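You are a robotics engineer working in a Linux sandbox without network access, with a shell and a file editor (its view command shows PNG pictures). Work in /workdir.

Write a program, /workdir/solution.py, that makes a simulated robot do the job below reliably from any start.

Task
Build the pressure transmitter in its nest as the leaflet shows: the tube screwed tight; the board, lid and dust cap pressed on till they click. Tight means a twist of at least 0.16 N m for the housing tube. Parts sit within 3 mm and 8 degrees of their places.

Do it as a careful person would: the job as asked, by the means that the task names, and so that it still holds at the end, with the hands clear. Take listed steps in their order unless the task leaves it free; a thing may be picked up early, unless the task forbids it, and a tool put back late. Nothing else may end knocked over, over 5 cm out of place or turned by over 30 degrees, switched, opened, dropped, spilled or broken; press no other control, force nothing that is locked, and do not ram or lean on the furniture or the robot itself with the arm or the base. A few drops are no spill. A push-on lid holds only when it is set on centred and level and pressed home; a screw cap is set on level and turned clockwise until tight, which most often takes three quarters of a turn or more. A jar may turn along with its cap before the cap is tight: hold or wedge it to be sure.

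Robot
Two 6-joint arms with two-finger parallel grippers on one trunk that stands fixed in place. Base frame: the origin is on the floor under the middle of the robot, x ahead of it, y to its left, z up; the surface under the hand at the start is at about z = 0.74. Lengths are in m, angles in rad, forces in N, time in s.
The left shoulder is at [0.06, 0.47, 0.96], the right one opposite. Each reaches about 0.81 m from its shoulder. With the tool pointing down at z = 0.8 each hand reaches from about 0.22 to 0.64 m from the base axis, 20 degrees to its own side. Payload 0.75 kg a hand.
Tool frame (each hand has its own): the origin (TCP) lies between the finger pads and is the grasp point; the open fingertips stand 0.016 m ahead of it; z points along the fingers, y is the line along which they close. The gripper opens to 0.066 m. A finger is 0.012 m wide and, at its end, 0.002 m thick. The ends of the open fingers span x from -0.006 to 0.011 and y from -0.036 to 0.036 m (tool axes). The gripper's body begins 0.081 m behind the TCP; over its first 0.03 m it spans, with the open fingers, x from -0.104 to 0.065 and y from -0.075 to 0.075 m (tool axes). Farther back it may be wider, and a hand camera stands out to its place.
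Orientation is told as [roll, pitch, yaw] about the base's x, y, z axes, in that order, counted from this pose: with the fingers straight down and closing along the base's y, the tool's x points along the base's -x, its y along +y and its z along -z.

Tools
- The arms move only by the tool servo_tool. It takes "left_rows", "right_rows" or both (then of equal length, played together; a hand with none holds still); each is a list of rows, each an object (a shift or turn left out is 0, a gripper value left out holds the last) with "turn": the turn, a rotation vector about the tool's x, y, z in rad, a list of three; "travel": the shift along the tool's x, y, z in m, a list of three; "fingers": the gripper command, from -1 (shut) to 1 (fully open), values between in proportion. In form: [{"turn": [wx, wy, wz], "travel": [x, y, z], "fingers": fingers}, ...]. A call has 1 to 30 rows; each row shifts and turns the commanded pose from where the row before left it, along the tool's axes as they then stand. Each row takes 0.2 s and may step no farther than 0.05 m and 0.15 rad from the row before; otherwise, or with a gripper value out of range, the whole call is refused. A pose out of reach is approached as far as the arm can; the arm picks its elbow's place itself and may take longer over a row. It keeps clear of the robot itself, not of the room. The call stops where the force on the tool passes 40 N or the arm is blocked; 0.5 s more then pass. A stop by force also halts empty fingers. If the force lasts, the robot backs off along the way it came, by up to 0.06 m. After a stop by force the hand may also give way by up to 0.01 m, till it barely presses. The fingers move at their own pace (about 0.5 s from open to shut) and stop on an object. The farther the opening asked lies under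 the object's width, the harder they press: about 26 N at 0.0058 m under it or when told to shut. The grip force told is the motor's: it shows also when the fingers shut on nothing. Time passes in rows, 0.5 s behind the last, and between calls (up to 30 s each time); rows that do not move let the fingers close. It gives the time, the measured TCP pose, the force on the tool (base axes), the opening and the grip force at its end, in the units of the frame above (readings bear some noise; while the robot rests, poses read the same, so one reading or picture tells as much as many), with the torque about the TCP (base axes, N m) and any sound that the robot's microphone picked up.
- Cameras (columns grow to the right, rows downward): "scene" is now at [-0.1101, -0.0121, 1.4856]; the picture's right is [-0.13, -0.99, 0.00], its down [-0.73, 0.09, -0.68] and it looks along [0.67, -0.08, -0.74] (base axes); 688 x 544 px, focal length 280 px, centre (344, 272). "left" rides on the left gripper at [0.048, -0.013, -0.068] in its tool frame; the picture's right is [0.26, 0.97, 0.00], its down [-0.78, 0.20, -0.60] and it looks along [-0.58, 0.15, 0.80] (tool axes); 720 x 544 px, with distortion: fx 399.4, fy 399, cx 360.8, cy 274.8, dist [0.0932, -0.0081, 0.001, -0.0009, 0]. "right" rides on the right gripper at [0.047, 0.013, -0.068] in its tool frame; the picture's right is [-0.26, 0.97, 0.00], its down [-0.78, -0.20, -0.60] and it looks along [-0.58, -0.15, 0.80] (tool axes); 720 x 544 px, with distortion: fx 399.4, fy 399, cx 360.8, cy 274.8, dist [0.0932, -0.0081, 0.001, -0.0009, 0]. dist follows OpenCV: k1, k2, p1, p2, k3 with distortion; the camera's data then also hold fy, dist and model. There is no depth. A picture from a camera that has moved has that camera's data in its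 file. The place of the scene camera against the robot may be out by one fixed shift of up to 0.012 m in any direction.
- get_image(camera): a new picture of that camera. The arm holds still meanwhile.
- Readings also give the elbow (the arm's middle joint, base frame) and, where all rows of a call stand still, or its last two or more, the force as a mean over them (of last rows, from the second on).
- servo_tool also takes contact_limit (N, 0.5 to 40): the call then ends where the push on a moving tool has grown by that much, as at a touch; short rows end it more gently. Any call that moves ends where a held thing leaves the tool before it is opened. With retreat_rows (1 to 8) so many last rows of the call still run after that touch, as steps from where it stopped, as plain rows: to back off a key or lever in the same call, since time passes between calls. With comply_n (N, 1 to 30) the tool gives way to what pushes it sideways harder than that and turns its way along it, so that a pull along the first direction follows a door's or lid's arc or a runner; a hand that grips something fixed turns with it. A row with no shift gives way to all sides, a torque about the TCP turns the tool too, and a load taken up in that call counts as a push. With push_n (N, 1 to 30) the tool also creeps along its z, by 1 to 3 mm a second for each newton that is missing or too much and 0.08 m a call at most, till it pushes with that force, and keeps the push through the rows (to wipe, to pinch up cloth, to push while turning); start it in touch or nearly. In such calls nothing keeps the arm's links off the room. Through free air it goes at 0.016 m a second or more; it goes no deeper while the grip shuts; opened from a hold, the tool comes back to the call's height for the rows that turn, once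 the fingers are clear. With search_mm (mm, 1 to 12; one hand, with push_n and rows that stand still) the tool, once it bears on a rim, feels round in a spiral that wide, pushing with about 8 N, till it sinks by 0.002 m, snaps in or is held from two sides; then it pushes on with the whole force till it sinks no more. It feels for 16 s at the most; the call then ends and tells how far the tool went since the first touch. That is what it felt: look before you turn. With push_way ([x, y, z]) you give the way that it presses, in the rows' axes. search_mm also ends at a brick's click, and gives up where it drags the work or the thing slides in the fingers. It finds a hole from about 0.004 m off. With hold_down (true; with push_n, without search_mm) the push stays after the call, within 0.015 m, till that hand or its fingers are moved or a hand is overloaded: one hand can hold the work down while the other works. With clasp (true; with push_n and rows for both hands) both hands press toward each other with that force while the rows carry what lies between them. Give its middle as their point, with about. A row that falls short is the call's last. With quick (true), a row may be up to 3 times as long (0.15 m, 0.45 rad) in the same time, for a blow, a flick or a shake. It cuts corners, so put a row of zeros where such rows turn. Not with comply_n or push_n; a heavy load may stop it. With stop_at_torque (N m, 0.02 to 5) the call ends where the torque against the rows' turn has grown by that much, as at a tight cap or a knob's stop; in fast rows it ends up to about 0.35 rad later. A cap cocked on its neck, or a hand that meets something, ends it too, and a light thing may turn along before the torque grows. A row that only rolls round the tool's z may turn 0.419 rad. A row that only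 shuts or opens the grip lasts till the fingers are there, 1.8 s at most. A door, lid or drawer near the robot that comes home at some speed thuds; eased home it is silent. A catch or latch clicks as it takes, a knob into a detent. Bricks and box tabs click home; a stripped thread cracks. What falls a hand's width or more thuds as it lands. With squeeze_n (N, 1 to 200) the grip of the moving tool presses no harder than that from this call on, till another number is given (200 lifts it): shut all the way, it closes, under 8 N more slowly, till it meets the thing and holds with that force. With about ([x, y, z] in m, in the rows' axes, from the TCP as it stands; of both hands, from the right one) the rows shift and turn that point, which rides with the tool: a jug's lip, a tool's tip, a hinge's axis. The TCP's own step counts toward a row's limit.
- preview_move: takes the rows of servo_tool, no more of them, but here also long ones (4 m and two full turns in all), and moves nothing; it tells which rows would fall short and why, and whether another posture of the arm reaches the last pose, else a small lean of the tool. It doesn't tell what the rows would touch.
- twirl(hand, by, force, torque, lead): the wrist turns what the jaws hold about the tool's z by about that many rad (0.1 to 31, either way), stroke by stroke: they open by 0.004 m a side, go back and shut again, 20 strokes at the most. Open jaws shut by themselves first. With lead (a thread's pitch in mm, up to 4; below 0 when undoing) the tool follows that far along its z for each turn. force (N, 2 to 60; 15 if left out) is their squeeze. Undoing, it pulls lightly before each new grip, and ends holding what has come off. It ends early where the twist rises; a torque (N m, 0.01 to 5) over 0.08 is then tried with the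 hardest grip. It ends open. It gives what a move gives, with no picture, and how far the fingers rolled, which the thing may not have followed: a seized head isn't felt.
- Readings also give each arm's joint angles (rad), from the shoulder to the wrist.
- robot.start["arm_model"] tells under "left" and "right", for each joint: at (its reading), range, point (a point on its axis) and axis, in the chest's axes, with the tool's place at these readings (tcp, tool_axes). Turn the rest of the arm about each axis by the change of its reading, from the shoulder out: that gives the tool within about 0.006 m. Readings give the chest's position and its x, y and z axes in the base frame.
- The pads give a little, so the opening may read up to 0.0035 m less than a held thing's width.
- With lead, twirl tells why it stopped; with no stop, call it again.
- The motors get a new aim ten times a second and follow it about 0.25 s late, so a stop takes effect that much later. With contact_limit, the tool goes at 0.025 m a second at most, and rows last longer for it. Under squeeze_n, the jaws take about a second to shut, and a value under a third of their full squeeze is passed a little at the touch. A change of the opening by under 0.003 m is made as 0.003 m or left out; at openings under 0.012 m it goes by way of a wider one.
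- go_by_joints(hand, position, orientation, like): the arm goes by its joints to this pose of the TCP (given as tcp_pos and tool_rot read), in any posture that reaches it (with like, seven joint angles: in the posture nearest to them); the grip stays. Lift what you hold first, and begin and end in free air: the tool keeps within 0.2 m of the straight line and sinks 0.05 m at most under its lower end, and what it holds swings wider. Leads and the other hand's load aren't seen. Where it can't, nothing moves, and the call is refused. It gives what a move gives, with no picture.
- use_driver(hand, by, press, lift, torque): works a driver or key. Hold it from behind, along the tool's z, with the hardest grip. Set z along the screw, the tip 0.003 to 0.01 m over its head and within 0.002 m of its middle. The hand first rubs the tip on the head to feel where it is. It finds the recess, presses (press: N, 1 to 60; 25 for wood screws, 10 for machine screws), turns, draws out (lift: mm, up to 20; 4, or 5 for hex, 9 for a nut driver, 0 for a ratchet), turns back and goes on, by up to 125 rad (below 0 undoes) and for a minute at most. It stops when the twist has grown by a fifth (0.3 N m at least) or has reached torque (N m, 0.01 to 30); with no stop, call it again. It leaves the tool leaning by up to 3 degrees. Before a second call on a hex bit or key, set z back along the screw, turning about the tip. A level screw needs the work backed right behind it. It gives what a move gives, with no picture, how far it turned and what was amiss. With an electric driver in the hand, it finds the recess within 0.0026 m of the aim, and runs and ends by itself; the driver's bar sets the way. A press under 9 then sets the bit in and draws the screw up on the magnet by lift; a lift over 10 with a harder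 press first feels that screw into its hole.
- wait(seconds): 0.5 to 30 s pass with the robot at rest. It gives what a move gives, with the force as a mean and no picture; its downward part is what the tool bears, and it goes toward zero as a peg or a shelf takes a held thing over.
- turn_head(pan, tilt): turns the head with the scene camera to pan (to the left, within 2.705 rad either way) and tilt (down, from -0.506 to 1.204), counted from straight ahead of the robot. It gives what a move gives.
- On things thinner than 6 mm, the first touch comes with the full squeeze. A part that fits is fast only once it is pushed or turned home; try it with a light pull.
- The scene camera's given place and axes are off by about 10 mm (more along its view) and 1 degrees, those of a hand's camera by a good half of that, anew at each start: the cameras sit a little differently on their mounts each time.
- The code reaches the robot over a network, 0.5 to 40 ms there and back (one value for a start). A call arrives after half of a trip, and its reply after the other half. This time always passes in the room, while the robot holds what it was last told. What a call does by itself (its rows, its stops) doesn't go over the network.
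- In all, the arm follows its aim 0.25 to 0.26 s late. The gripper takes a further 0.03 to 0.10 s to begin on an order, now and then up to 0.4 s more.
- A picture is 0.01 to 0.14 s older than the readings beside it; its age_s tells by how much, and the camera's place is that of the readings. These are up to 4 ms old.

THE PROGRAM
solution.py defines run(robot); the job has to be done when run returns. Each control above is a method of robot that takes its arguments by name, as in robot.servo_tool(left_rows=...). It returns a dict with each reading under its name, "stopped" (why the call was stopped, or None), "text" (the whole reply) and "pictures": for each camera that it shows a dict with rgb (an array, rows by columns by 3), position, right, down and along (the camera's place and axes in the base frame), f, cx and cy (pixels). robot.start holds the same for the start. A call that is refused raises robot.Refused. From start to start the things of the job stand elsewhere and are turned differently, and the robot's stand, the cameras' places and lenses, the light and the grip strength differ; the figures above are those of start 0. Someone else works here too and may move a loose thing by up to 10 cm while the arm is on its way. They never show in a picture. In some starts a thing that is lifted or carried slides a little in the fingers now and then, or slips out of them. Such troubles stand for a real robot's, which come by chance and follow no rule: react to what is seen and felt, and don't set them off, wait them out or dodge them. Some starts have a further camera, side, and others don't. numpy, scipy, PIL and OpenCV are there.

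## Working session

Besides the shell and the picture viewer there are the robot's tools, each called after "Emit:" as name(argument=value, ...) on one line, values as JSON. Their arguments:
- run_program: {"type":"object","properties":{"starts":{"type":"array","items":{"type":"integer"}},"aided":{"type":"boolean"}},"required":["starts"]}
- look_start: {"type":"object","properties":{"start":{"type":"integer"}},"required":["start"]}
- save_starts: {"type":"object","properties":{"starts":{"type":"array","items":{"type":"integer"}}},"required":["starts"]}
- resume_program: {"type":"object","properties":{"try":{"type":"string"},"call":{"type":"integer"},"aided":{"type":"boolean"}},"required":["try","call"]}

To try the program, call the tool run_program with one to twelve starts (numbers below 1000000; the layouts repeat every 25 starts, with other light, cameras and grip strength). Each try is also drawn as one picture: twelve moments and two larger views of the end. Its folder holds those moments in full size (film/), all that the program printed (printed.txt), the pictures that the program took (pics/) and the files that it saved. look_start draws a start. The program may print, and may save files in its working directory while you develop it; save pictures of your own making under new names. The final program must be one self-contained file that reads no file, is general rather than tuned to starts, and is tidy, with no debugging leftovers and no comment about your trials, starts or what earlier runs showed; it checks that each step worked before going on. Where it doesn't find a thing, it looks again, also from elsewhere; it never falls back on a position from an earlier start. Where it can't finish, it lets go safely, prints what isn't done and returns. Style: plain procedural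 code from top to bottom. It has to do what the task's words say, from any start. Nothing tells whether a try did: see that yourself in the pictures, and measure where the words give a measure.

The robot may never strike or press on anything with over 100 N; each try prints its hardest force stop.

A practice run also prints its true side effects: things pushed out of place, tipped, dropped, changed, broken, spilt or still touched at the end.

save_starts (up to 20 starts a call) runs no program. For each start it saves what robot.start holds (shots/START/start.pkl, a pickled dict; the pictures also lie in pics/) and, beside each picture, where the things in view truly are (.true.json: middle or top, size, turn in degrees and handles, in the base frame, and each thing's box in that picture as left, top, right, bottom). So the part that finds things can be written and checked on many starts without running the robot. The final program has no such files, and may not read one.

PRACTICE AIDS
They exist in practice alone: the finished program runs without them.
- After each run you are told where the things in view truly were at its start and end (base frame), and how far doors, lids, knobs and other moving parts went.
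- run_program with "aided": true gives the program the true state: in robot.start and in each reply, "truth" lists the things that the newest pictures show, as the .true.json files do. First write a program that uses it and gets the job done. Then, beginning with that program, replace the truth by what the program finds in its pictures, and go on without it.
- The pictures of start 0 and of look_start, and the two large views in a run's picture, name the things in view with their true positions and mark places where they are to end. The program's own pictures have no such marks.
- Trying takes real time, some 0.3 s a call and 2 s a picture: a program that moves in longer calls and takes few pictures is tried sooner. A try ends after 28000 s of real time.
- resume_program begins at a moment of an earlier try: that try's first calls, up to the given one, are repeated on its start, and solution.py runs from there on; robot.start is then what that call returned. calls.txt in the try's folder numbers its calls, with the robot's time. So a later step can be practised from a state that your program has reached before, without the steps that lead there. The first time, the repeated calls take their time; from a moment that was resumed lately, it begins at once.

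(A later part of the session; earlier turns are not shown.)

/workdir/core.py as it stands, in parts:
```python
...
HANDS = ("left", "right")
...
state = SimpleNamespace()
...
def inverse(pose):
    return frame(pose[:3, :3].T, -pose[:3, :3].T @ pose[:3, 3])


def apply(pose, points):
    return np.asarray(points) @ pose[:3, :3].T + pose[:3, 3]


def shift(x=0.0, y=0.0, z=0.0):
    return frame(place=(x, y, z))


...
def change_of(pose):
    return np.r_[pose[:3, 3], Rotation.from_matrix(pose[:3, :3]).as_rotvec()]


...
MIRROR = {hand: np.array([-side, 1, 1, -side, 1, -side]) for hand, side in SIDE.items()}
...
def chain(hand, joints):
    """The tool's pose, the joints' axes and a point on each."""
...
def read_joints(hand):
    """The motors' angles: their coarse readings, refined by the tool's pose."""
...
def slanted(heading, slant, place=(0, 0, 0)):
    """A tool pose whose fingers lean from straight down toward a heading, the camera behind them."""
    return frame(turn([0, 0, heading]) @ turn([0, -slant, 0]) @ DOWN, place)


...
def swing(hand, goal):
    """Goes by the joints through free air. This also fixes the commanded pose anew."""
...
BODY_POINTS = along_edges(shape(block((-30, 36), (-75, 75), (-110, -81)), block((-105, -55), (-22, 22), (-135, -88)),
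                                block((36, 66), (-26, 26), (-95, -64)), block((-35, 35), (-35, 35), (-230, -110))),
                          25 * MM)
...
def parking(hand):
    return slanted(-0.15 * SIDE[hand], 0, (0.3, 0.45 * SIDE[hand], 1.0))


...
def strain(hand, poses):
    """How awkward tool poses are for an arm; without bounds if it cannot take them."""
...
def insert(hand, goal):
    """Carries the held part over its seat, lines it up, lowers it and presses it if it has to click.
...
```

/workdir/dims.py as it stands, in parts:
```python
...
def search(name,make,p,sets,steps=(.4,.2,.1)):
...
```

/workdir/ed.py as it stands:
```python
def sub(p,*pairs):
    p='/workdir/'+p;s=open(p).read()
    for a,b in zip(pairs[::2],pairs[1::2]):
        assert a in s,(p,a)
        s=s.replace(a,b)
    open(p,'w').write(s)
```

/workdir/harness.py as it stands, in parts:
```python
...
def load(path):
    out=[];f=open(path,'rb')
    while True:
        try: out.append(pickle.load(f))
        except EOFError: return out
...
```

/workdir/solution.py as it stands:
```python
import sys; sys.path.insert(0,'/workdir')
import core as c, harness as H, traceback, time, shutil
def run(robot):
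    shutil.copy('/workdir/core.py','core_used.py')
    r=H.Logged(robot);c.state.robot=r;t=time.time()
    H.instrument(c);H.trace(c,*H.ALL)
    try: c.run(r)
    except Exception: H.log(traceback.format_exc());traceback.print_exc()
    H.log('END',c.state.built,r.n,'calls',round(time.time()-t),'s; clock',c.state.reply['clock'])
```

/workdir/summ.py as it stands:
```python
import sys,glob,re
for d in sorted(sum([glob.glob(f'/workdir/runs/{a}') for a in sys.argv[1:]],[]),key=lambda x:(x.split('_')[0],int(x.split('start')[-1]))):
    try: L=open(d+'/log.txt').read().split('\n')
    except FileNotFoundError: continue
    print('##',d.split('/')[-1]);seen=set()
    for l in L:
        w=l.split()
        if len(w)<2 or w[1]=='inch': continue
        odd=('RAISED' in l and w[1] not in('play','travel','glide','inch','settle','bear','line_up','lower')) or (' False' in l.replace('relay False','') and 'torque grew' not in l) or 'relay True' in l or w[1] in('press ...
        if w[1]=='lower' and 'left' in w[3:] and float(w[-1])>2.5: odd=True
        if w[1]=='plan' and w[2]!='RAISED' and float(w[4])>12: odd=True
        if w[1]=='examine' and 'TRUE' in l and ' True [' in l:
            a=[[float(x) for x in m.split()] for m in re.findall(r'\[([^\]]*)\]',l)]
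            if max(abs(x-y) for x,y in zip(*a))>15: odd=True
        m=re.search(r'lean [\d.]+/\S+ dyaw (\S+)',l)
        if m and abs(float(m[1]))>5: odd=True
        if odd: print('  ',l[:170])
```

Emit:
run_program(starts=[92,40,41,42,43,44,46,47,48,49], aided=true)

```text
start 92: the program ran to its end; ended at 1078 s after 707 calls; force stops 0; side effects: none; picture: runs/049_start92/film.png
truly, at the start (base frame, m): pressure port middle [0.361, 0.093, 0.766], turned 148.0 degrees; sealing gasket middle [0.436, 0.138, 0.772], turned -90.0 degrees; measuring cell middle [0.351, -0.153, 0.747], turned -167.0 degrees; board carrier middle [0.371, 0.018, 0.752], turned -91.0 degrees; circuit board middle [0.436, 0.103, 0.781], turned -90.0 degrees; housing tube middle [0.508, -0.144, 0.761], turned -146.0 degrees; connector lid middle [0.467, -0.243, 0.754], turned 19.0 degrees; dust cap middle [0.53, -0.042, 0.748], turned 138.0 degrees; parts holder middle [0.436, 0.148, 0.757], turned -90.0 degrees; transmitter leaflet middle [0.704, -0.1, 0.873], turned -91.0 degrees
truly, at the end (base frame, m): pressure port middle [0.45, -0.05, 0.777], turned 28.0 degrees; housing tube middle [0.45, -0.05, 0.825], turned -136.0 degrees; connector lid middle [0.45, -0.05, 0.873], turned 34.0 degrees; dust cap middle [0.45, -0.05, 0.883], turned 121.0 degrees; parts holder middle [0.436, 0.149, 0.757], turned -90.0 degrees
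The transmitter is built.

start 40: the program ran to its end; ended at 1069 s after 715 calls; force stops 0; side effects: none; picture: runs/049_start40/film.png
truly, at the start (base frame, m): pressure port middle [0.489, 0.321, 0.766], turned 135.0 degrees; sealing gasket middle [0.366, 0.199, 0.772], turned -88.0 degrees; measuring cell middle [0.518, 0.108, 0.747], turned -119.0 degrees; board carrier middle [0.516, -0.117, 0.752], turned 88.0 degrees; circuit board middle [0.367, 0.164, 0.781], turned -88.0 degrees; housing tube middle [0.411, -0.29, 0.761], turned 136.0 degrees; connector lid middle [0.494, 0.183, 0.754], turned 149.0 degrees; dust cap middle [0.432, -0.18, 0.748], turned -2.0 degrees; parts holder middle [0.365, 0.209, 0.757], turned -88.0 degrees; transmitter leaflet middle [0.747, -0.052, 0.873], turned -84.0 degrees
truly, at the end (base frame, m): pressure port middle [0.45, 0.0, 0.777], turned 88.0 degrees; housing tube middle [0.45, 0.0, 0.825], turned -100.0 degrees; connector lid middle [0.45, 0.0, 0.873], turned 134.0 degrees; dust cap middle [0.45, 0.0, 0.883], turned -2.0 degrees; parts holder middle [0.366, 0.209, 0.757], turned -88.0 degrees
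The transmitter is built.

start 41: the program ran to its end; ended at 1004 s after 677 calls; force stops 0; side effects: none; picture: runs/049_start41/film.png
truly, at the start (base frame, m): pressure port middle [0.571, -0.173, 0.766], turned -157.0 degrees; sealing gasket middle [0.354, 0.075, 0.772], turned -83.0 degrees; measuring cell middle [0.57, 0.122, 0.747], turned 149.0 degrees; board carrier middle [0.454, 0.102, 0.752], turned -54.0 degrees; circuit board middle [0.359, 0.04, 0.781], turned -83.0 degrees; housing tube middle [0.606, -0.301, 0.761], turned 165.0 degrees; connector lid middle [0.356, -0.185, 0.754], turned -57.0 degrees; dust cap middle [0.344, -0.066, 0.748], turned -40.0 degrees; parts holder middle [0.353, 0.085, 0.757], turned -83.0 degrees; transmitter leaflet middle [0.749, -0.009, 0.873], turned -97.0 degrees
truly, at the end (base frame, m): pressure port middle [0.45, -0.1, 0.777], turned -152.0 degrees; housing tube middle [0.45, -0.1, 0.825], turned 154.0 degrees; connector lid middle [0.45, -0.1, 0.873], turned -57.0 degrees; dust cap middle [0.45, -0.1, 0.883], turned -60.0 degrees; parts holder middle [0.353, 0.085, 0.757], turned -82.0 degrees
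The transmitter is built.

start 42: the program ran to its end; ended at 1104 s after 758 calls; force stops 0; side effects: none; picture: runs/049_start42/film.png
truly, at the start (base frame, m): pressure port middle [0.361, 0.093, 0.766], turned 148.0 degrees; sealing gasket middle [0.436, 0.138, 0.772], turned -90.0 degrees; measuring cell middle [0.351, -0.153, 0.747], turned -167.0 degrees; board carrier middle [0.371, 0.018, 0.752], turned -91.0 degrees; circuit board middle [0.436, 0.103, 0.781], turned -90.0 degrees; housing tube middle [0.508, -0.144, 0.761], turned -146.0 degrees; connector lid middle [0.467, -0.243, 0.754], turned 19.0 degrees; dust cap middle [0.53, -0.042, 0.748], turned 138.0 degrees; parts holder middle [0.436, 0.148, 0.757], turned -90.0 degrees; transmitter leaflet middle [0.704, -0.1, 0.873], turned -91.0 degrees
truly, at the end (base frame, m): pressure port middle [0.45, -0.05, 0.777], turned 28.0 degrees; housing tube middle [0.45, -0.05, 0.825], turned -141.0 degrees; connector lid middle [0.45, -0.05, 0.873], turned 34.0 degrees; dust cap middle [0.45, -0.05, 0.883], turned 121.0 degrees; parts holder middle [0.437, 0.148, 0.757], turned -89.0 degrees
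The transmitter is built.

start 43: the program ran to its end; ended at 1059 s after 725 calls; force stops 0; side effects: none; picture: runs/049_start43/film.png
truly, at the start (base frame, m): pressure port middle [0.358, 0.097, 0.766], turned -75.0 degrees; sealing gasket middle [0.575, 0.107, 0.772], turned -83.0 degrees; measuring cell middle [0.489, -0.234, 0.747], turned 164.0 degrees; board carrier middle [0.482, 0.163, 0.752], turned 139.0 degrees; circuit board middle [0.58, 0.073, 0.781], turned -83.0 degrees; housing tube middle [0.554, -0.027, 0.761], turned 24.0 degrees; connector lid middle [0.502, -0.166, 0.754], turned -40.0 degrees; dust cap middle [0.568, -0.111, 0.748], turned 100.0 degrees; parts holder middle [0.574, 0.117, 0.757], turned -83.0 degrees
truly, at the end (base frame, m): pressure port middle [0.45, -0.05, 0.777], turned -32.0 degrees; housing tube middle [0.45, -0.05, 0.825], turned 170.0 degrees; connector lid middle [0.45, -0.05, 0.873], turned -24.0 degrees; dust cap middle [0.45, -0.05, 0.883], turned 119.0 degrees
The transmitter is built.

start 44: the program ran to its end; ended at 1233 s after 827 calls; force stops 0; side effects: none; picture: runs/049_start44/film.png
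truly, at the start (base frame, m): pressure port middle [0.316, 0.06, 0.766], turned -44.0 degrees; sealing gasket middle [0.462, -0.007, 0.772], turned -68.0 degrees; measuring cell middle [0.605, 0.105, 0.747], turned 4.0 degrees; board carrier middle [0.566, 0.015, 0.752], turned 113.0 degrees; circuit board middle [0.475, -0.04, 0.781], turned -68.0 degrees; housing tube middle [0.531, -0.298, 0.76], turned 5.0 degrees; connector lid middle [0.362, -0.141, 0.754], turned 60.0 degrees; dust cap middle [0.45, -0.513, 0.748], turned -92.0 degrees; parts holder middle [0.458, 0.002, 0.757], turned -68.0 degrees; transmitter leaflet middle [0.739, -0.265, 0.873], turned -95.0 degrees
truly, at the end (base frame, m): pressure port middle [0.5, -0.2, 0.777], turned -31.0 degrees; housing tube middle [0.5, -0.2, 0.825], turned -71.0 degrees; connector lid middle [0.5, -0.2, 0.873], turned 45.0 degrees; dust cap middle [0.5, -0.2, 0.883], turned -73.0 degrees
The transmitter is built.

start 46: the program ran to its end; ended at 1302 s after 891 calls; force stops 0; side effects: none; picture: runs/049_start46/film.png
truly, at the start (base frame, m): pressure port middle [0.321, 0.218, 0.766], turned -114.0 degrees; sealing gasket middle [0.516, 0.221, 0.772], turned -57.0 degrees; measuring cell middle [0.571, -0.019, 0.747], turned 156.0 degrees; board carrier middle [0.518, 0.082, 0.752], turned 136.0 degrees; circuit board middle [0.535, 0.192, 0.781], turned -57.0 degrees; housing tube middle [0.489, -0.079, 0.761], turned -8.0 degrees; connector lid middle [0.32, -0.253, 0.754], turned -174.0 degrees; dust cap middle [0.447, -0.285, 0.748], turned 28.0 degrees; parts holder middle [0.511, 0.229, 0.757], turned -57.0 degrees; transmitter leaflet middle [0.739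, 0.124, 0.873], turned -86.0 degrees
truly, at the end (base frame, m): pressure port middle [0.45, 0.0, 0.777], turned -31.0 degrees; housing tube middle [0.45, 0.0, 0.825], turned 85.0 degrees; connector lid middle [0.45, 0.0, 0.873], turned 142.0 degrees; dust cap middle [0.45, 0.0, 0.883], turned 43.0 degrees; parts holder middle [0.511, 0.229, 0.757], turned -57.0 degrees
The transmitter is built.

start 47: the program ran to its end; ended at 1219 s after 835 calls; force stops 0; side effects: none; picture: runs/049_start47/film.png
truly, at the start (base frame, m): pressure port middle [0.577, 0.298, 0.766], turned 153.0 degrees; sealing gasket middle [0.553, 0.161, 0.772], turned -68.0 degrees; measuring cell middle [0.39, -0.04, 0.747], turned -137.0 degrees; board carrier middle [0.29, 0.142, 0.752], turned 20.0 degrees; circuit board middle [0.566, 0.129, 0.781], turned -68.0 degrees; housing tube middle [0.633, -0.33, 0.761], turned 26.0 degrees; connector lid middle [0.452, -0.22, 0.754], turned -133.0 degrees; dust cap middle [0.59, 0.059, 0.748], turned 54.0 degrees; parts holder middle [0.55, 0.171, 0.757], turned -68.0 degrees
truly, at the end (base frame, m): pressure port middle [0.5, 0.0, 0.777], turned -152.0 degrees; housing tube middle [0.5, 0.0, 0.825], turned -155.0 degrees; connector lid middle [0.5, 0.0, 0.873], turned -72.0 degrees; dust cap middle [0.5, 0.0, 0.883], turned 59.0 degrees
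The transmitter is built.

start 48: the program ran to its end; ended at 516 s after 346 calls; force stops 0; side effects: none; picture: runs/049_start48/film.png
truly, at the start (base frame, m): pressure port middle [0.427, 0.084, 0.766], turned -110.0 degrees; sealing gasket middle [0.428, 0.221, 0.772], turned -76.0 degrees; measuring cell middle [0.481, -0.117, 0.747], turned -12.0 degrees; board carrier middle [0.553, 0.344, 0.752], turned -37.0 degrees; circuit board middle [0.436, 0.187, 0.781], turned -76.0 degrees; housing tube middle [0.356, -0.08, 0.761], turned 151.0 degrees; connector lid middle [0.384, 0.011, 0.754], turned -158.0 degrees; dust cap middle [0.355, -0.178, 0.748], turned -141.0 degrees; parts holder middle [0.426, 0.23, 0.757], turned -76.0 degrees; transmitter leaflet middle [0.699, -0.107, 0.873], turned -92.0 degrees
truly, at the end (base frame, m): pressure port middle [0.45, 0.0, 0.777], turned -150.0 degrees; sealing gasket middle [0.451, 0.0, 0.797], turned -90.0 degrees; measuring cell middle [0.45, -0.001, 0.806], turned -12.0 degrees; board carrier middle [0.451, -0.001, 0.819], turned -89.0 degrees; circuit board middle [0.451, -0.001, 0.836], turned -89.0 degrees; housing tube middle [0.356, -0.08, 0.761], turned 151.0 degrees; connector lid middle [0.384, 0.011, 0.754], turned -158.0 degrees; dust cap middle [0.355, -0.178, 0.748], turned -141.0 degrees; parts holder middle [0.427, 0.229, 0.757], turned -75.0 degrees; transmitter leaflet middle [0.699, -0.107, 0.873], turned -92.0 degrees
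Traceback (most recent call last):
  File "solution.py", line 7, in run
    try: c.run(r)
         ~~~~~^^^
  File "/workdir/core.py", line 1889, in run
    mount(missing()[0], wish)
    ~~~~~^^^^^^^^^^^^^^^^^^^^
  File "/workdir/core.py", line 1867, in mount
    pick(move)
    ~~~~^^^^^^
  File "/workdir/harness.py", line 103, in g
    try: r=f(*a,**k)
           ~^^^^^^^^
  File "/workdir/core.py", line 1486, in pick
    and glide(hand, above(), 0.01) and resight(look(hand), name)):
        ~~~~~^^^^^^^^^^^^^^^^^^^^^
  File "/workdir/harness.py", line 103, in g
    try: r=f(*a,**k)
           ~^^^^^^^^
  File "/workdir/core.py", line 341, in glide
    return follow(hand, [motor_joints(hand, blend(start, goal, (i + 1) / count)) for i in range(count)], step,
  File "/workdir/core.py", line 333, in follow
    return play(hand, aims + aims[-1:], step, **options)
  File "/workdir/harness.py", line 121, in g
    if n=='play': x=st.reply['stopped'][:110]
                    ~~~~~~~~~~~~~~~~~~~^^^^^^
TypeError: 'NoneType' object is not subscriptable

start 49: the program ran to its end; ended at 1044 s after 689 calls; force stops 0; side effects: none; picture: runs/049_start49/film.png
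truly, at the start (base frame, m): pressure port middle [0.338, 0.02, 0.766], turned 70.0 degrees; sealing gasket middle [0.413, 0.233, 0.772], turned -116.0 degrees; measuring cell middle [0.425, 0.026, 0.747], turned 106.0 degrees; board carrier middle [0.547, 0.095, 0.752], turned 176.0 degrees; circuit board middle [0.397, 0.201, 0.781], turned -116.0 degrees; housing tube middle [0.59, -0.232, 0.761], turned 90.0 degrees; connector lid middle [0.27, -0.152, 0.754], turned -37.0 degrees; dust cap middle [0.362, -0.077, 0.748], turned 152.0 degrees; parts holder middle [0.417, 0.242, 0.757], turned -116.0 degrees
truly, at the end (base frame, m): pressure port middle [0.45, 0.1, 0.777], turned 88.0 degrees; housing tube middle [0.45, 0.1, 0.825], turned -115.0 degrees; connector lid middle [0.45, 0.1, 0.873], turned -7.0 degrees; dust cap middle [0.45, 0.1, 0.883], turned 172.0 degrees; parts holder middle [0.417, 0.241, 0.757], turned -116.0 degrees
The transmitter is built.
```

```bash
cd /workdir && python3 - <<'E'
from ed import sub
sub('harness.py',"if n=='play': x=st.reply['stopped'][:110]","if n=='play': x=(st.reply['stopped'] or st.reply['text'][-300:])[:300].replace('\\n',' ')")
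import harness as H
L=H.load('runs/049_start48/replies.pkl')
for n,k,r in L[-4:]:
    print(n,{a:(len(b) if isinstance(b,list) else b) for a,b in k.items()}); print('   ',r.get('text','').replace('\n',' | '))
E
grep -v "inch\|File\|\^" runs/049_start48/log.txt | tail -20 | cut -c1-250; python3 summ.py '049*'
```

```text
servo_tool {'right_rows': 1, 'squeeze_n': 200}
    clock: 509.5 | left_tcp_pos: [0.301, 0.4427, 1.0035] | left_tool_rot: [-0.054, -0.027, -0.161] | left_wrist_force: [2.1, 0.2, -1.2] | left_mean force: [2.12, -0.36, -1.44] | left_torque: [-0.04, -0.2, 0.02] | left_opening: 0.0659 | left_gripper_force: 0.0 | left_joint angles: [0.066, -0.38, 0.0, 2.145, 0.058, 1.358, -0.108] | left_elbow: [0.0041, 0.474, 1.2609] | right_tcp_pos: [0.3044, -0.4555, 0.9998] | right_tool_rot: [-0.044, 0.002, 0.253] | right_wrist_force: [4.1, 0.3, -1.3] | right_mean force: [4.45, 0.01, -1.13] | right_torque: [0.09, -0.24, 0.0] | right_opening: 0.0659 | right_gripper_force: 0.1 | right_joint angles: [0.094, -0.36, 0.0, 2.14, -0.045, 1.356, -0.148] | right_elbow: [0.011, -0.4751, 1.2621] | right joints allow a turn about the tool's z of: [3.142, -2.793] | chest position: [0.0002, -0.0001, 0.9601] | chest axes: [[1.0, 0.0, 0.0], [0.0, 1.0, 0.0], [0.0, 0.0, 1.0]] | head pan, tilt: [0.002, 0.949]
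servo_tool {'right_rows': 27}
    clock: 515.4 | left_tcp_pos: [0.3009, 0.4428, 1.0039] | left_tool_rot: [-0.054, -0.027, -0.161] | left_wrist_force: [2.1, -0.9, -0.8] | left_torque: [-0.03, -0.16, 0.02] | left_opening: 0.0659 | left_gripper_force: 0.0 | left_joint angles: [0.066, -0.38, 0.0, 2.145, 0.058, 1.358, -0.108] | left_elbow: [0.0041, 0.474, 1.2609] | right_tcp_pos: [0.3245, -0.0535, 0.8303] | right_tool_rot: [0.061, 0.773, 2.771] | right_wrist_force: [-1.6, -3.5, 2.7] | right_torque: [-0.17, 0.04, -0.21] | right_opening: 0.0659 | right_gripper_force: 0.0 | right_joint angles: [1.288, 0.75, 0.0, 1.408, -0.806, 1.272, -1.094] | right_elbow: [0.1292, -0.2321, 1.1392] | right joints allow a turn about the tool's z of: [4.014, -1.92] | chest position: [0.0002, -0.0001, 0.9601] | chest axes: [[1.0, 0.0, 0.0], [0.0, 1.0, 0.0], [0.0, 0.0, 1.0]] | head pan, tilt: [0.002, 0.949]
get_image {'camera': 'right'}
    taken
servo_tool {'right_rows': 6}
    clock: 516.3 | left_tcp_pos: [0.3009, 0.4428, 1.0039] | left_tool_rot: [-0.054, -0.027, -0.161] | left_wrist_force: [1.8, 0.3, -1.1] | left_torque: [-0.01, -0.13, -0.01] | left_opening: 0.0659 | left_gripper_force: 0.1 | left_joint angles: [0.066, -0.38, 0.0, 2.145, 0.058, 1.358, -0.108] | left_elbow: [0.0041, 0.474, 1.2609] | right_tcp_pos: [0.3247, -0.0533, 0.8295] | right_tool_rot: [0.061, 0.773, 2.773] | right_wrist_force: [-1.9, -3.8, 3.2] | right_torque: [-0.21, 0.02, -0.21] | right_opening: 0.0659 | right_gripper_force: 0.0 | right_joint angles: [1.288, 0.752, 0.0, 1.408, -0.808, 1.271, -1.094] | right_elbow: [0.1292, -0.2321, 1.1392] | right hand out of reach, approached as far as the arm can: row 1 (row 1: the arm would meet the robot's body; short by 0.006 m and 0.0 rad) | right joints allow a turn about the tool's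 z of: [4.014, -1.92] | chest position: [0.0002, -0.0001, 0.9601] | chest axes: [[1.0, 0.0, 0.0], [0.0, 1.0, 0.0], [0.0, 0.0, 1.0]] | head pan, tilt: [0.002, 0.949]
337 inspect  True board rel [ -0.   -0.3   0.3 -12.4   2.9   1.1] sup 0.68 TRUE [451  -1 836] yaw -89.0 tilt 0
337 fasten  True board
337 note_built   board
== checkpoint board after call 337
342 plan   tube cost 10.17 right relay False q [ 1.22  0.88  1.42 -0.82  1.15 -0.94] [ 0.69  0.78  1.37  1.08  0.7  -1.64] w40 skew 0.00
345 resight   tube True [354.72 -78.91 758.84] lean 90 TRUE [356 -80 761] yaw 151.0 tilt 91
Traceback (most recent call last):
TypeError: 'NoneType' object is not subscriptable

END ['port', 'gasket', 'cell', 'carrier', 'board'] 346 calls 580 s; clock 516.3
## 049_start40
   50 examine   port False [501.   330.   763.85] lean 143 TRUE [406 286 761] yaw 91.0 tilt 90
   55 find   port True [406.6  287.77 759.99] lean 90 TRUE [406 286 761] yaw 91.0 tilt 90
   67 examine   lid False [ 492. -627.  761.] lean 61 TRUE [494 183 754] yaw 149.0 tilt 0
   72 find   lid True [496.84 185.93 753.68] lean 0 TRUE [494 183 754] yaw 149.0 tilt 0
   port     [0.41 0.29 0.76] [ 0.6   1.77 -1.01] lean 90.2/90 dyaw -89.9
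   75 plan   port cost 16.44 left relay True q [-0.35  0.95  1.24 -0.25  1.65 -0.3 ] [-1.2   1.11  0.91  0.38  0.31 -0.47] w47 skew 0.00
   109 lower left  7 calls left 4.1
   117 fasten  False port
   706 press_with_tips right  
   END ['port', 'gasket', 'cell', 'carrier', 'board', 'tube', 'lid', 'cap'] 715 calls 1292 s; clock 1068.8
## 049_start41
   343 lower right  8 calls left 13.5
   668 press_with_tips right  
   END ['port', 'gasket', 'cell', 'carrier', 'board', 'tube', 'lid', 'cap'] 677 calls 1178 s; clock 1003.7
## 049_start42
   tube     [ 0.51 -0.14  0.76] [-2.87 -1.66 -1.91] lean 90.9/91 dyaw 88.7
   66 plan   cap cost 2.81 right relay True q [ 0.73  1.04  0.9   0.02  0.89 -0.06] [ 1.    0.63  1.74 -0.15  0.47  0.33] w18 skew 0.00
   177 lower right  23 calls left 3.5
   403 lower left  6 calls left 5.1
   418 plan   tube cost 11.06 right relay True q [0.61 0.94 1.06 0.02 1.14 1.6 ] [0.73 0.57 1.81 0.01 0.77 0.72] w40 skew 0.00
   454 fasten  False tube
   END ['port', 'gasket', 'cell', 'carrier', 'board', 'tube', 'lid', 'cap'] 758 calls 1270 s; clock 1103.8
## 049_start43
   63 examine   lid False [ 510. -624.  761.] lean 61 TRUE [ 502 -166  754] yaw -40.0 tilt 0
   68 examine   lid False TRUE [ 502 -166  754] yaw -40.0 tilt 0
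   70 examine   lid False TRUE [ 502 -166  754] yaw -40.0 tilt 0
   72 find   lid True [ 511.12 -164.52  754.24] lean 0 TRUE [ 502 -166  754] yaw -40.0 tilt 0
   75 plan   tube cost 18.53 right relay True q [ 0.78  1.09  0.88 -0.34  0.62  0.57] [ 0.96  0.61  1.91 -0.92  0.81  2.21] w40 skew 0.00
   END ['port', 'gasket', 'cell', 'carrier', 'board', 'tube', 'lid', 'cap'] 725 calls 1215 s; clock 1059.5
## 049_start44
   tube     [ 0.53 -0.3   0.76] [ 4.06  0.44 -0.6 ] lean 90.7/91 dyaw -85.2
   213 plan   cell cost 3.39 left relay True q [-0.59  1.08  0.85  0.04  0.8  -0.09] [-0.99  0.74  1.54 -0.05  0.44  0.09] w26 skew 0.00
   252 fasten  False cell
   312 plan   carrier cost 5.53 left relay True q [-0.74  1.12  0.8   0.08  0.7  -0.16] [-1.02  0.76  1.56 -0.05  0.3   0.08] w32 skew 0.00
   317 resight   carrier False [568.93  16.85 751.91] lean 0 TRUE [573 -55 752] yaw 113.0 tilt 0
   317 pick left RAISED Lost() w65.9
   321 examine   carrier False TRUE [573 -55 752] yaw 113.0 tilt 0
   326 find   carrier True [576.89 -53.69 752.46] lean 0 TRUE [573 -55 752] yaw 113.0 tilt 0
   326 fasten  False carrier
   465 plan   tube cost 10.76 right relay True q [0.28 0.78 1.39 0.14 0.96 1.6 ] [ 0.65  0.52  1.91 -0.06  0.82 -0.36] w40 skew 0.00
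   506 fasten  False tube
   818 press_with_tips right  
   END ['port', 'gasket', 'cell', 'carrier', 'board', 'tube', 'lid', 'cap'] 827 calls 1371 s; clock 1232.6
## 049_start46
   52 examine   port False [309.   231.   763.85] lean 143 TRUE [272 169 761] yaw -54.0 tilt 99
   57 find   port True [267.85 165.71 759.09] lean 90 TRUE [274 166 760] yaw -54.0 tilt 90
   port     [0.27 0.17 0.76] [-6.15 -0.29 -0.91] lean 90.2/90 dyaw -179.5
   72 plan   port cost 13.83 left relay True q [-0.97  0.43  2.11  0.01  0.49 -0.05] [-0.88  0.66  1.71  0.46  0.97  0.91] w47 skew 0.00
   115 fasten  False port
   118 plan   port cost 6.23 left relay True q [-0.37  0.7   1.81 -0.91  1.   -0.76] [-1.07  0.72  1.52  0.01  0.59 -0.03] w47 skew 0.00
   151 fasten  False port
   449 plan   tube cost 13.93 right relay True q [ 0.76  1.05  0.83 -0.08  1.2   0.92] [ 1.07  0.82  1.31 -0.    0.92  0.03] w40 skew 0.00
   504 fasten  False tube
   882 press_with_tips right  
   END ['port', 'gasket', 'cell', 'carrier', 'board', 'tube', 'lid', 'cap'] 891 calls 1431 s; clock 1301.6
## 049_start47
   62 examine   lid False [ 504. -630.  761.] lean 61 TRUE [ 452 -220  754] yaw -133.0 tilt 0
   67 examine   lid False TRUE [ 452 -220  754] yaw -133.0 tilt 0
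   69 find   lid True [ 458.   -218.25  753.67] lean 0 TRUE [ 452 -220  754] yaw -133.0 tilt 0
   120 lower left  22 calls left 3.3
   371 plan   tube cost 9.27 right relay True q [ 0.23  1.04  0.88  0.05  1.02 -0.26] [ 0.79  0.45  2.07 -0.12  0.43  0.37] w40 skew 0.00
   405 fasten  False tube
   643 resight   lid False [ 458.   -218.25  753.67] lean 0 TRUE [ 440 -315  755] yaw -133.0 tilt 0
   643 pick right RAISED Lost() w65.7
   647 examine   lid False TRUE [ 440 -315  755] yaw -133.0 tilt 0
   652 examine   lid False TRUE [ 440 -315  755] yaw -133.0 tilt 0
   654 find   lid True [ 447.01 -313.35  753.7 ] lean 0 TRUE [ 440 -315  755] yaw -133.0 tilt 0
   654 fasten  False lid
   826 press_with_tips left  
   END ['port', 'gasket', 'cell', 'carrier', 'board', 'tube', 'lid', 'cap'] 835 calls 1387 s; clock 1218.6
## 049_start48
   TypeError: 'NoneType' object is not subscriptable
   END ['port', 'gasket', 'cell', 'carrier', 'board'] 346 calls 580 s; clock 516.3
## 049_start49
   351 plan   tube cost 10.40 right relay True q [ 0.37  1.06  0.83  0.19  1.19 -1.27] [ 0.75  0.52  1.91 -0.25  0.57  0.95] w40 skew 0.00
   395 fasten  False tube
   680 press_with_tips left  
   END ['port', 'gasket', 'cell', 'carrier', 'board', 'tube', 'lid', 'cap'] 689 calls 1212 s; clock 1044.1
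## 049_start92
   tube     [ 0.51 -0.14  0.76] [-3.81 -2.22 -1.32] lean 91.0/91 dyaw 88.8
   66 plan   cap cost 2.75 right relay True q [ 0.73  1.04  0.91  0.02  0.88 -0.06] [ 1.    0.63  1.74 -0.15  0.47  0.33] w18 skew 0.00
   71 resight   cap False [529.98 -32.47 747.89] lean 0 TRUE [549  25 748] yaw 137.0 tilt 0
   71 pick right RAISED Lost() w54.0
   357 plan   tube cost 11.40 right relay True q [ 0.64  0.94  1.06 -0.09  1.15  1.68] [ 0.77  0.53  1.88 -0.11  0.66  0.85] w40 skew 0.00
   376 set_down right RAISED Lost() w0.0
   382 fasten  False tube
   385 plan   tube cost 11.70 right relay True q [ 0.65  0.9   1.15 -0.23  1.08  1.61] [ 0.81  0.51  1.95 -0.27  0.56  1.02] w40 skew 0.00
   421 fasten  False tube
   END ['port', 'gasket', 'cell', 'carrier', 'board', 'tube', 'lid', 'cap'] 707 calls 1215 s; clock 1078.3
```

```bash
cd /workdir && ls runs/049_start48/film | tail -4; python3 - <<'E'
import core as c, numpy as np
np.set_printoptions(precision=3,suppress=True)
q=np.array([1.288,0.752,1.408,-0.808,1.271,-1.094])
T,ax,pts=c.chain('right',q*c.MIRROR['right']);print(T,pts)
print(c.apply(T,[[-0.104,0,-0.1],[0.065,0,-0.1],[0,0.075,-0.1],[0,-0.075,-0.1]]))
E
```

```text
08_292s.png
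09_378s.png
10_456s.png
11_516s.png
[[ 0.667 -0.399  0.629  0.325]
 [-0.256 -0.916 -0.309 -0.054]
 [ 0.7    0.045 -0.713  0.829]
 [ 0.     0.     0.     1.   ]] [[ 0.06  -0.47   0.96 ]
 [ 0.06  -0.47   0.96 ]
 [ 0.129 -0.231  1.138]
 [ 0.199  0.008  0.972]
 [ 0.199  0.008  0.972]
 [ 0.199  0.008  0.972]]
[[ 0.192  0.004  0.828]
 [ 0.305 -0.039  0.946]
 [ 0.232 -0.092  0.904]
 [ 0.292  0.046  0.897]]
```

View /workdir/runs/049_start48/film.png

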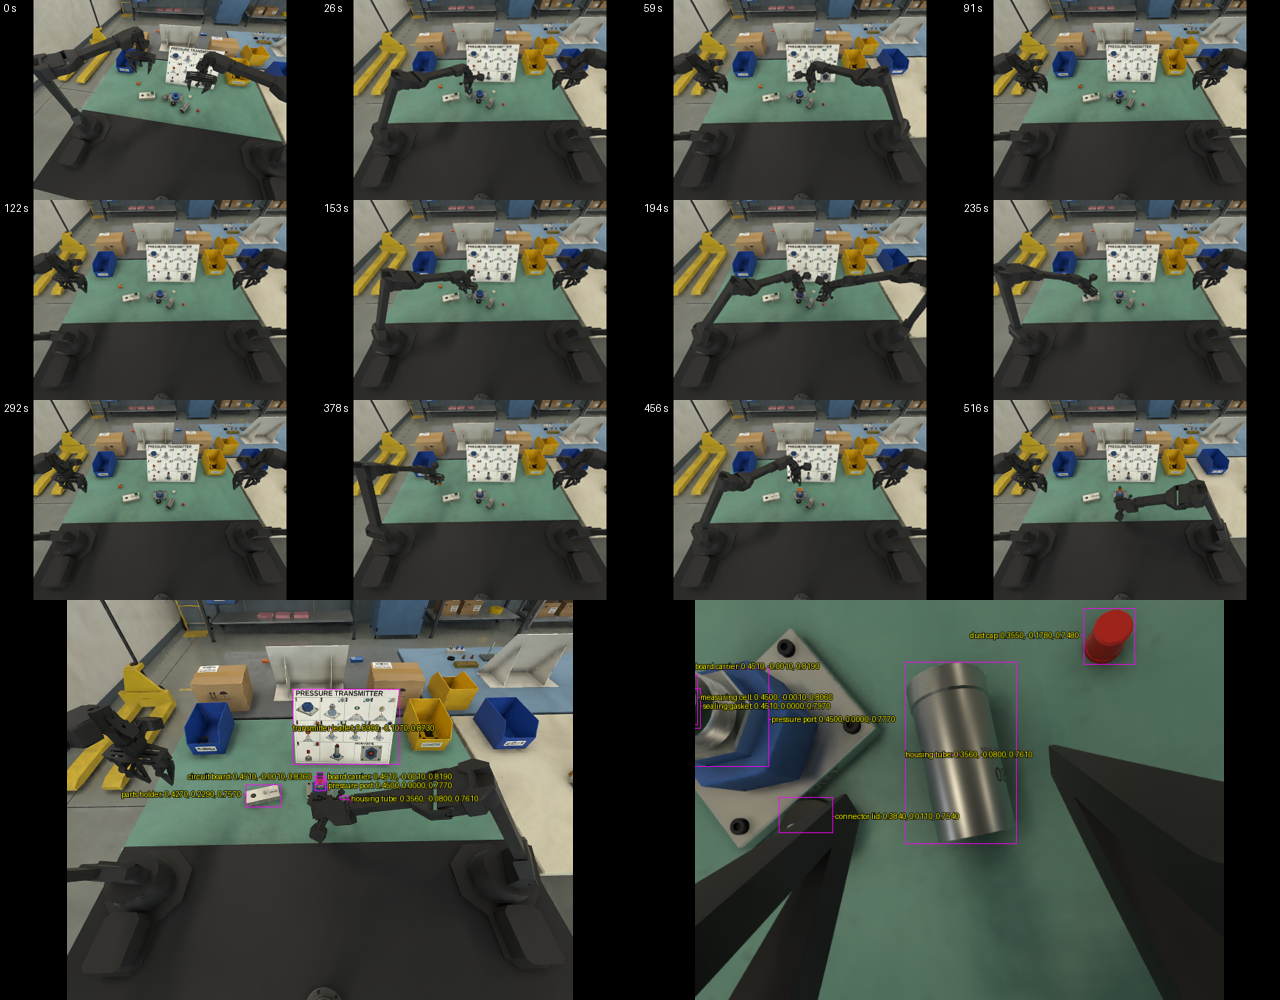

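```bash
cd /workdir && grep -n "PLATE" src/*.py | head; cat > exp.py <<'E'
import sys; sys.path.insert(0,'/workdir')
import core as c, harness as H, numpy as np, pickle, traceback
from core import *
def run(robot):
    rng=np.random.default_rng(1);out=[]
    state.robot=robot;state.reply=robot.start;state.errors={h:np.zeros(18) for h in HANDS};state.held={};state.aim={};state.adrift=set();state.lag_change={h:np.zeros((2,6)) for h in HANDS};state.clicks=0
    for h in HANDS:
        state.aim[h]=read_joints(h);swing(h,parking(h))
    while len(out)<300:
        h=HANDS[len(out)%2]
        T=slanted(rng.uniform(-1.6,1.6),rng.uniform(-1.1,1.1),(rng.uniform(.2,.36),rng.uniform(-.35,.35),rng.uniform(.745,.82)))
        if not np.isfinite(strain(h,T)): continue
        p=apply(T,BODY_POINTS)
        d=np.hypot(np.maximum(p[:,0]-0.174,0),np.maximum(p[:,2]-0.84,0)).min()
        if d>0.05 or d==0 or p[:,2].min()<0.745: continue
        U=shift(z=.1)@T
        if not np.isfinite(strain(h,U)): continue
        P=chain(h,state.aim[h])[0];rows=[]
        for G in (U,T):
            m=change_of(inverse(P)@G);rows.append({'travel':m[:3].tolist(),'turn':m[3:].tolist()});P=G
        try: r=robot.preview_move(**{h+'_rows':rows})
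        except robot.Refused as e: r={'text':'REFUSED '+str(e)}
        out.append((h,T,d,r['text']))
    pickle.dump(out,open('prev.pkl','wb'))
    for o in out[:6]: print(o[0],round(o[2],3),o[3][:300])
E
cp exp.py solution.py
```

```text
src/35_room.py:7:PLATE_FRONT, PLATE_HEIGHT = 0.174, 0.1
src/45_colour.py:111:    state.furniture[:int(PLATE_FRONT / CELL)] = PLATE_HEIGHT
```

Emit:
run_program(starts=[48], aided=true)

```text
start 48: the program ran to its end; ended at 7 s after 302 calls; force stops 0; side effects: none; picture: runs/050_start48/film.png
truly, at the start (base frame, m): pressure port middle [0.427, 0.084, 0.766], turned -110.0 degrees; sealing gasket middle [0.428, 0.221, 0.772], turned -76.0 degrees; measuring cell middle [0.481, -0.117, 0.747], turned -12.0 degrees; board carrier middle [0.553, 0.344, 0.752], turned -37.0 degrees; circuit board middle [0.436, 0.187, 0.781], turned -76.0 degrees; housing tube middle [0.356, -0.08, 0.761], turned 151.0 degrees; connector lid middle [0.384, 0.011, 0.754], turned -158.0 degrees; dust cap middle [0.355, -0.178, 0.748], turned -141.0 degrees; parts holder middle [0.426, 0.23, 0.757], turned -76.0 degrees; transmitter leaflet middle [0.699, -0.107, 0.873], turned -92.0 degrees
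truly, at the end (base frame, m): pressure port middle [0.427, 0.084, 0.766], turned -110.0 degrees; sealing gasket middle [0.428, 0.221, 0.772], turned -76.0 degrees; measuring cell middle [0.481, -0.117, 0.747], turned -12.0 degrees; board carrier middle [0.553, 0.344, 0.752], turned -37.0 degrees; circuit board middle [0.436, 0.187, 0.781], turned -76.0 degrees; housing tube middle [0.356, -0.08, 0.761], turned 151.0 degrees; connector lid middle [0.384, 0.011, 0.754], turned -158.0 degrees; dust cap middle [0.355, -0.178, 0.748], turned -141.0 degrees; parts holder middle [0.426, 0.23, 0.757], turned -76.0 degrees
left 0.005 every row is in reach
right 0.036 every row is in reach
left 0.033 every row is in reach
right 0.024 every row is in reach
left 0.032 left hand would fall short: row 2 (row 2: the arm would meet the robot's body; short by 0.026 m and 0.0 rad; no clear posture reaches the last pose from here; it does with the tool turned by [-0.175, 0.157, 0.122] rad about the base axes)
right 0.035 every row is in reach
```

```bash
cd /workdir && cat > t28.py <<'E'
import pickle,re,numpy as np, core as c
import matplotlib; matplotlib.use('Agg'); import matplotlib.pyplot as plt
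np.set_printoptions(precision=3,suppress=True,linewidth=200)
out=pickle.load(open('runs/050_start48/prev.pkl','rb'))
fig,ax=plt.subplots(1,3,figsize=(18,6))
for h,T,d,t in out:
    bad='body' in t
    if not bad and 'every' not in t: print(t[:200]);continue
    p=c.apply(T,c.BODY_POINTS);dd=np.hypot(np.maximum(p[:,0]-0.174,0),np.maximum(p[:,2]-0.84,0));q=p[dd.argmin()]
    loc=c.BODY_POINTS[dd.argmin()]
    col='r' if bad else 'g'
    ax[0].plot(q[0],q[2],col+'.');ax[1].plot(q[1],d,col+'.');ax[2].plot(loc[0]+np.random.randn()*.002,d,col+'.')
plt.savefig('v/a.png',dpi=70)
E
python3 t28.py
```

```text
Traceback (most recent call last):
  File "/workdir/t28.py", line 2, in <module>
    import matplotlib; matplotlib.use('Agg'); import matplotlib.pyplot as plt
    ^^^^^^^^^^^^^^^^^
ModuleNotFoundError: No module named 'matplotlib'
```

View /workdir/v/a.png

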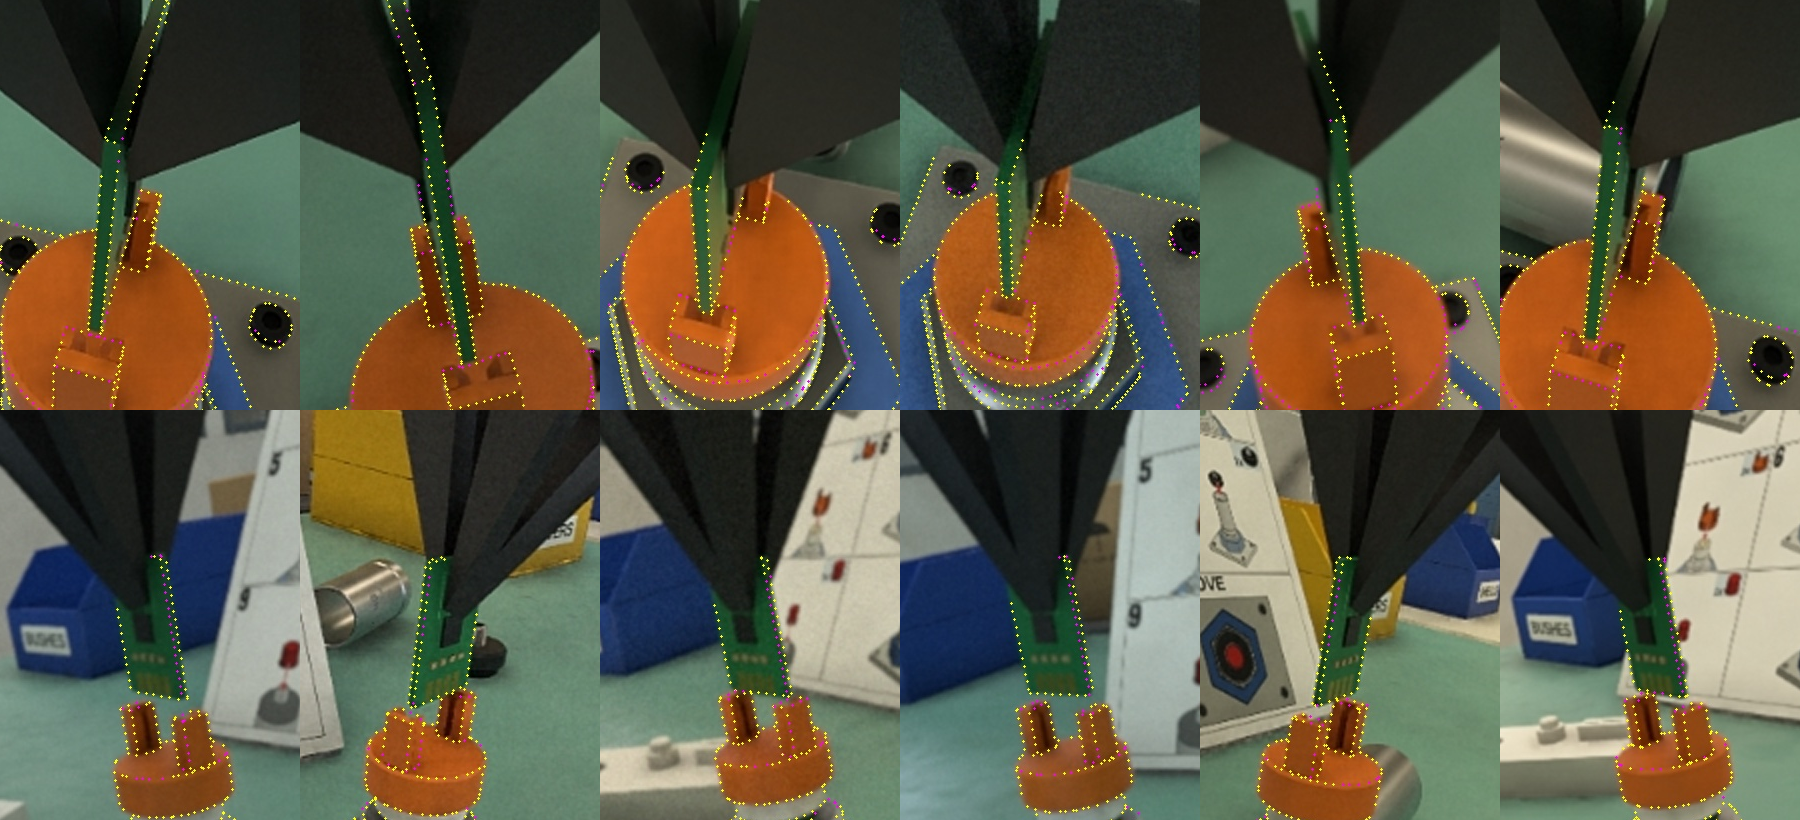

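```bash
cd /workdir && cat > t28.py <<'E'
import pickle,re,numpy as np, core as c
np.set_printoptions(precision=3,suppress=True,linewidth=200)
out=pickle.load(open('runs/050_start48/prev.pkl','rb'))
rows=[]
for h,T,d,t in out:
    bad='body' in t
    if not bad and 'every' not in t: print(t[:200]);continue
    p=c.apply(T,c.BODY_POINTS);dd=np.hypot(np.maximum(p[:,0]-0.174,0),np.maximum(p[:,2]-0.84,0));q=p[dd.argmin()]
    loc=c.BODY_POINTS[dd.argmin()]
    m=re.search(r'row (\d): the arm would meet.*?short by ([\d.]+)',t)
    rows.append((d,bad,q,loc,m and (m[1],m[2])))
rows.sort(key=lambda r:r[0])
for lo in range(0,50,5):
    s=[r for r in rows if lo<=r[0]*1000<lo+5];print(lo,len(s),sum(r[1] for r in s))
for r in rows:
    if r[1] and r[0]>0.012: print(round(r[0],3),*r[2:])
E
python3 t28.py
```

```text
0 23 12
5 23 8
10 26 4
15 34 6
20 40 4
25 33 8
30 30 4
35 26 1
40 35 4
45 30 0
0.014 [0.164 0.068 0.854] [ 0.066 -0.026 -0.064] ('2', '0.014')
0.016 [0.159 0.01  0.856] [ 0.036  0.075 -0.081] ('2', '0.011')
0.016 [ 0.152 -0.182  0.856] [ 0.036  0.075 -0.081] ('2', '0.026')
0.018 [ 0.145 -0.24   0.858] [ 0.066 -0.026 -0.064] ('2', '0.022')
0.018 [0.149 0.341 0.858] [ 0.066 -0.026 -0.064] ('2', '0.043')
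0.019 [ 0.161 -0.21   0.859] [ 0.066  0.026 -0.064] ('2', '0.008')
0.019 [0.185 0.01  0.856] [-0.105 -0.022 -0.088] ('2', '0.061')
0.022 [0.168 0.153 0.862] [ 0.036  0.026 -0.064] ('2', '0.057')
0.022 [0.184 0.049 0.86 ] [ 0.036 -0.026 -0.064] ('2', '0.05')
0.023 [0.187 0.258 0.859] [ 0.066  0.026 -0.064] ('2', '0.026')
0.025 [ 0.193 -0.394  0.856] [ 0.066  0.026 -0.064] ('2', '0.039')
0.025 [0.151 0.086 0.865] [-0.03  -0.075 -0.081] ('2', '0.03')
0.025 [ 0.197 -0.192  0.85 ] [ 0.066  0.026 -0.064] ('2', '0.003')
0.026 [0.198 0.005 0.85 ] [-0.03  -0.075 -0.081] ('2', '0.03')
0.027 [0.2   0.096 0.846] [-0.008 -0.075 -0.081] ('2', '0.051')
0.028 [0.171 0.036 0.868] [-0.03  -0.075 -0.081] ('2', '0.02')
0.028 [ 0.173 -0.263  0.868] [ 0.036 -0.026 -0.064] ('2', '0.05')
0.028 [0.17  0.208 0.868] [-0.03   0.075 -0.081] ('2', '0.03')
0.029 [0.176 0.245 0.869] [-0.03   0.075 -0.081] ('2', '0.033')
0.031 [ 0.182 -0.088  0.87 ] [ 0.036  0.026 -0.064] ('2', '0.05')
0.031 [0.184 0.157 0.869] [ 0.036  0.026 -0.064] ('2', '0.034')
0.032 [0.196 0.084 0.863] [-0.008 -0.075 -0.081] ('2', '0.026')
0.033 [0.197 0.005 0.864] [-0.008  0.075 -0.081] ('2', '0.046')
0.036 [0.16  0.138 0.876] [ 0.036 -0.026 -0.064] ('2', '0.045')
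0.04 [0.199 0.06  0.872] [ 0.014  0.075 -0.081] ('2', '0.048')
0.042 [ 0.171 -0.236  0.882] [ 0.036 -0.026 -0.064] ('2', '0.04')
0.043 [ 0.204 -0.124  0.87 ] [-0.105 -0.022 -0.088] ('2', '0.006')
0.045 [0.153 0.033 0.885] [-0.03  -0.075 -0.081] ('2', '0.036')
```

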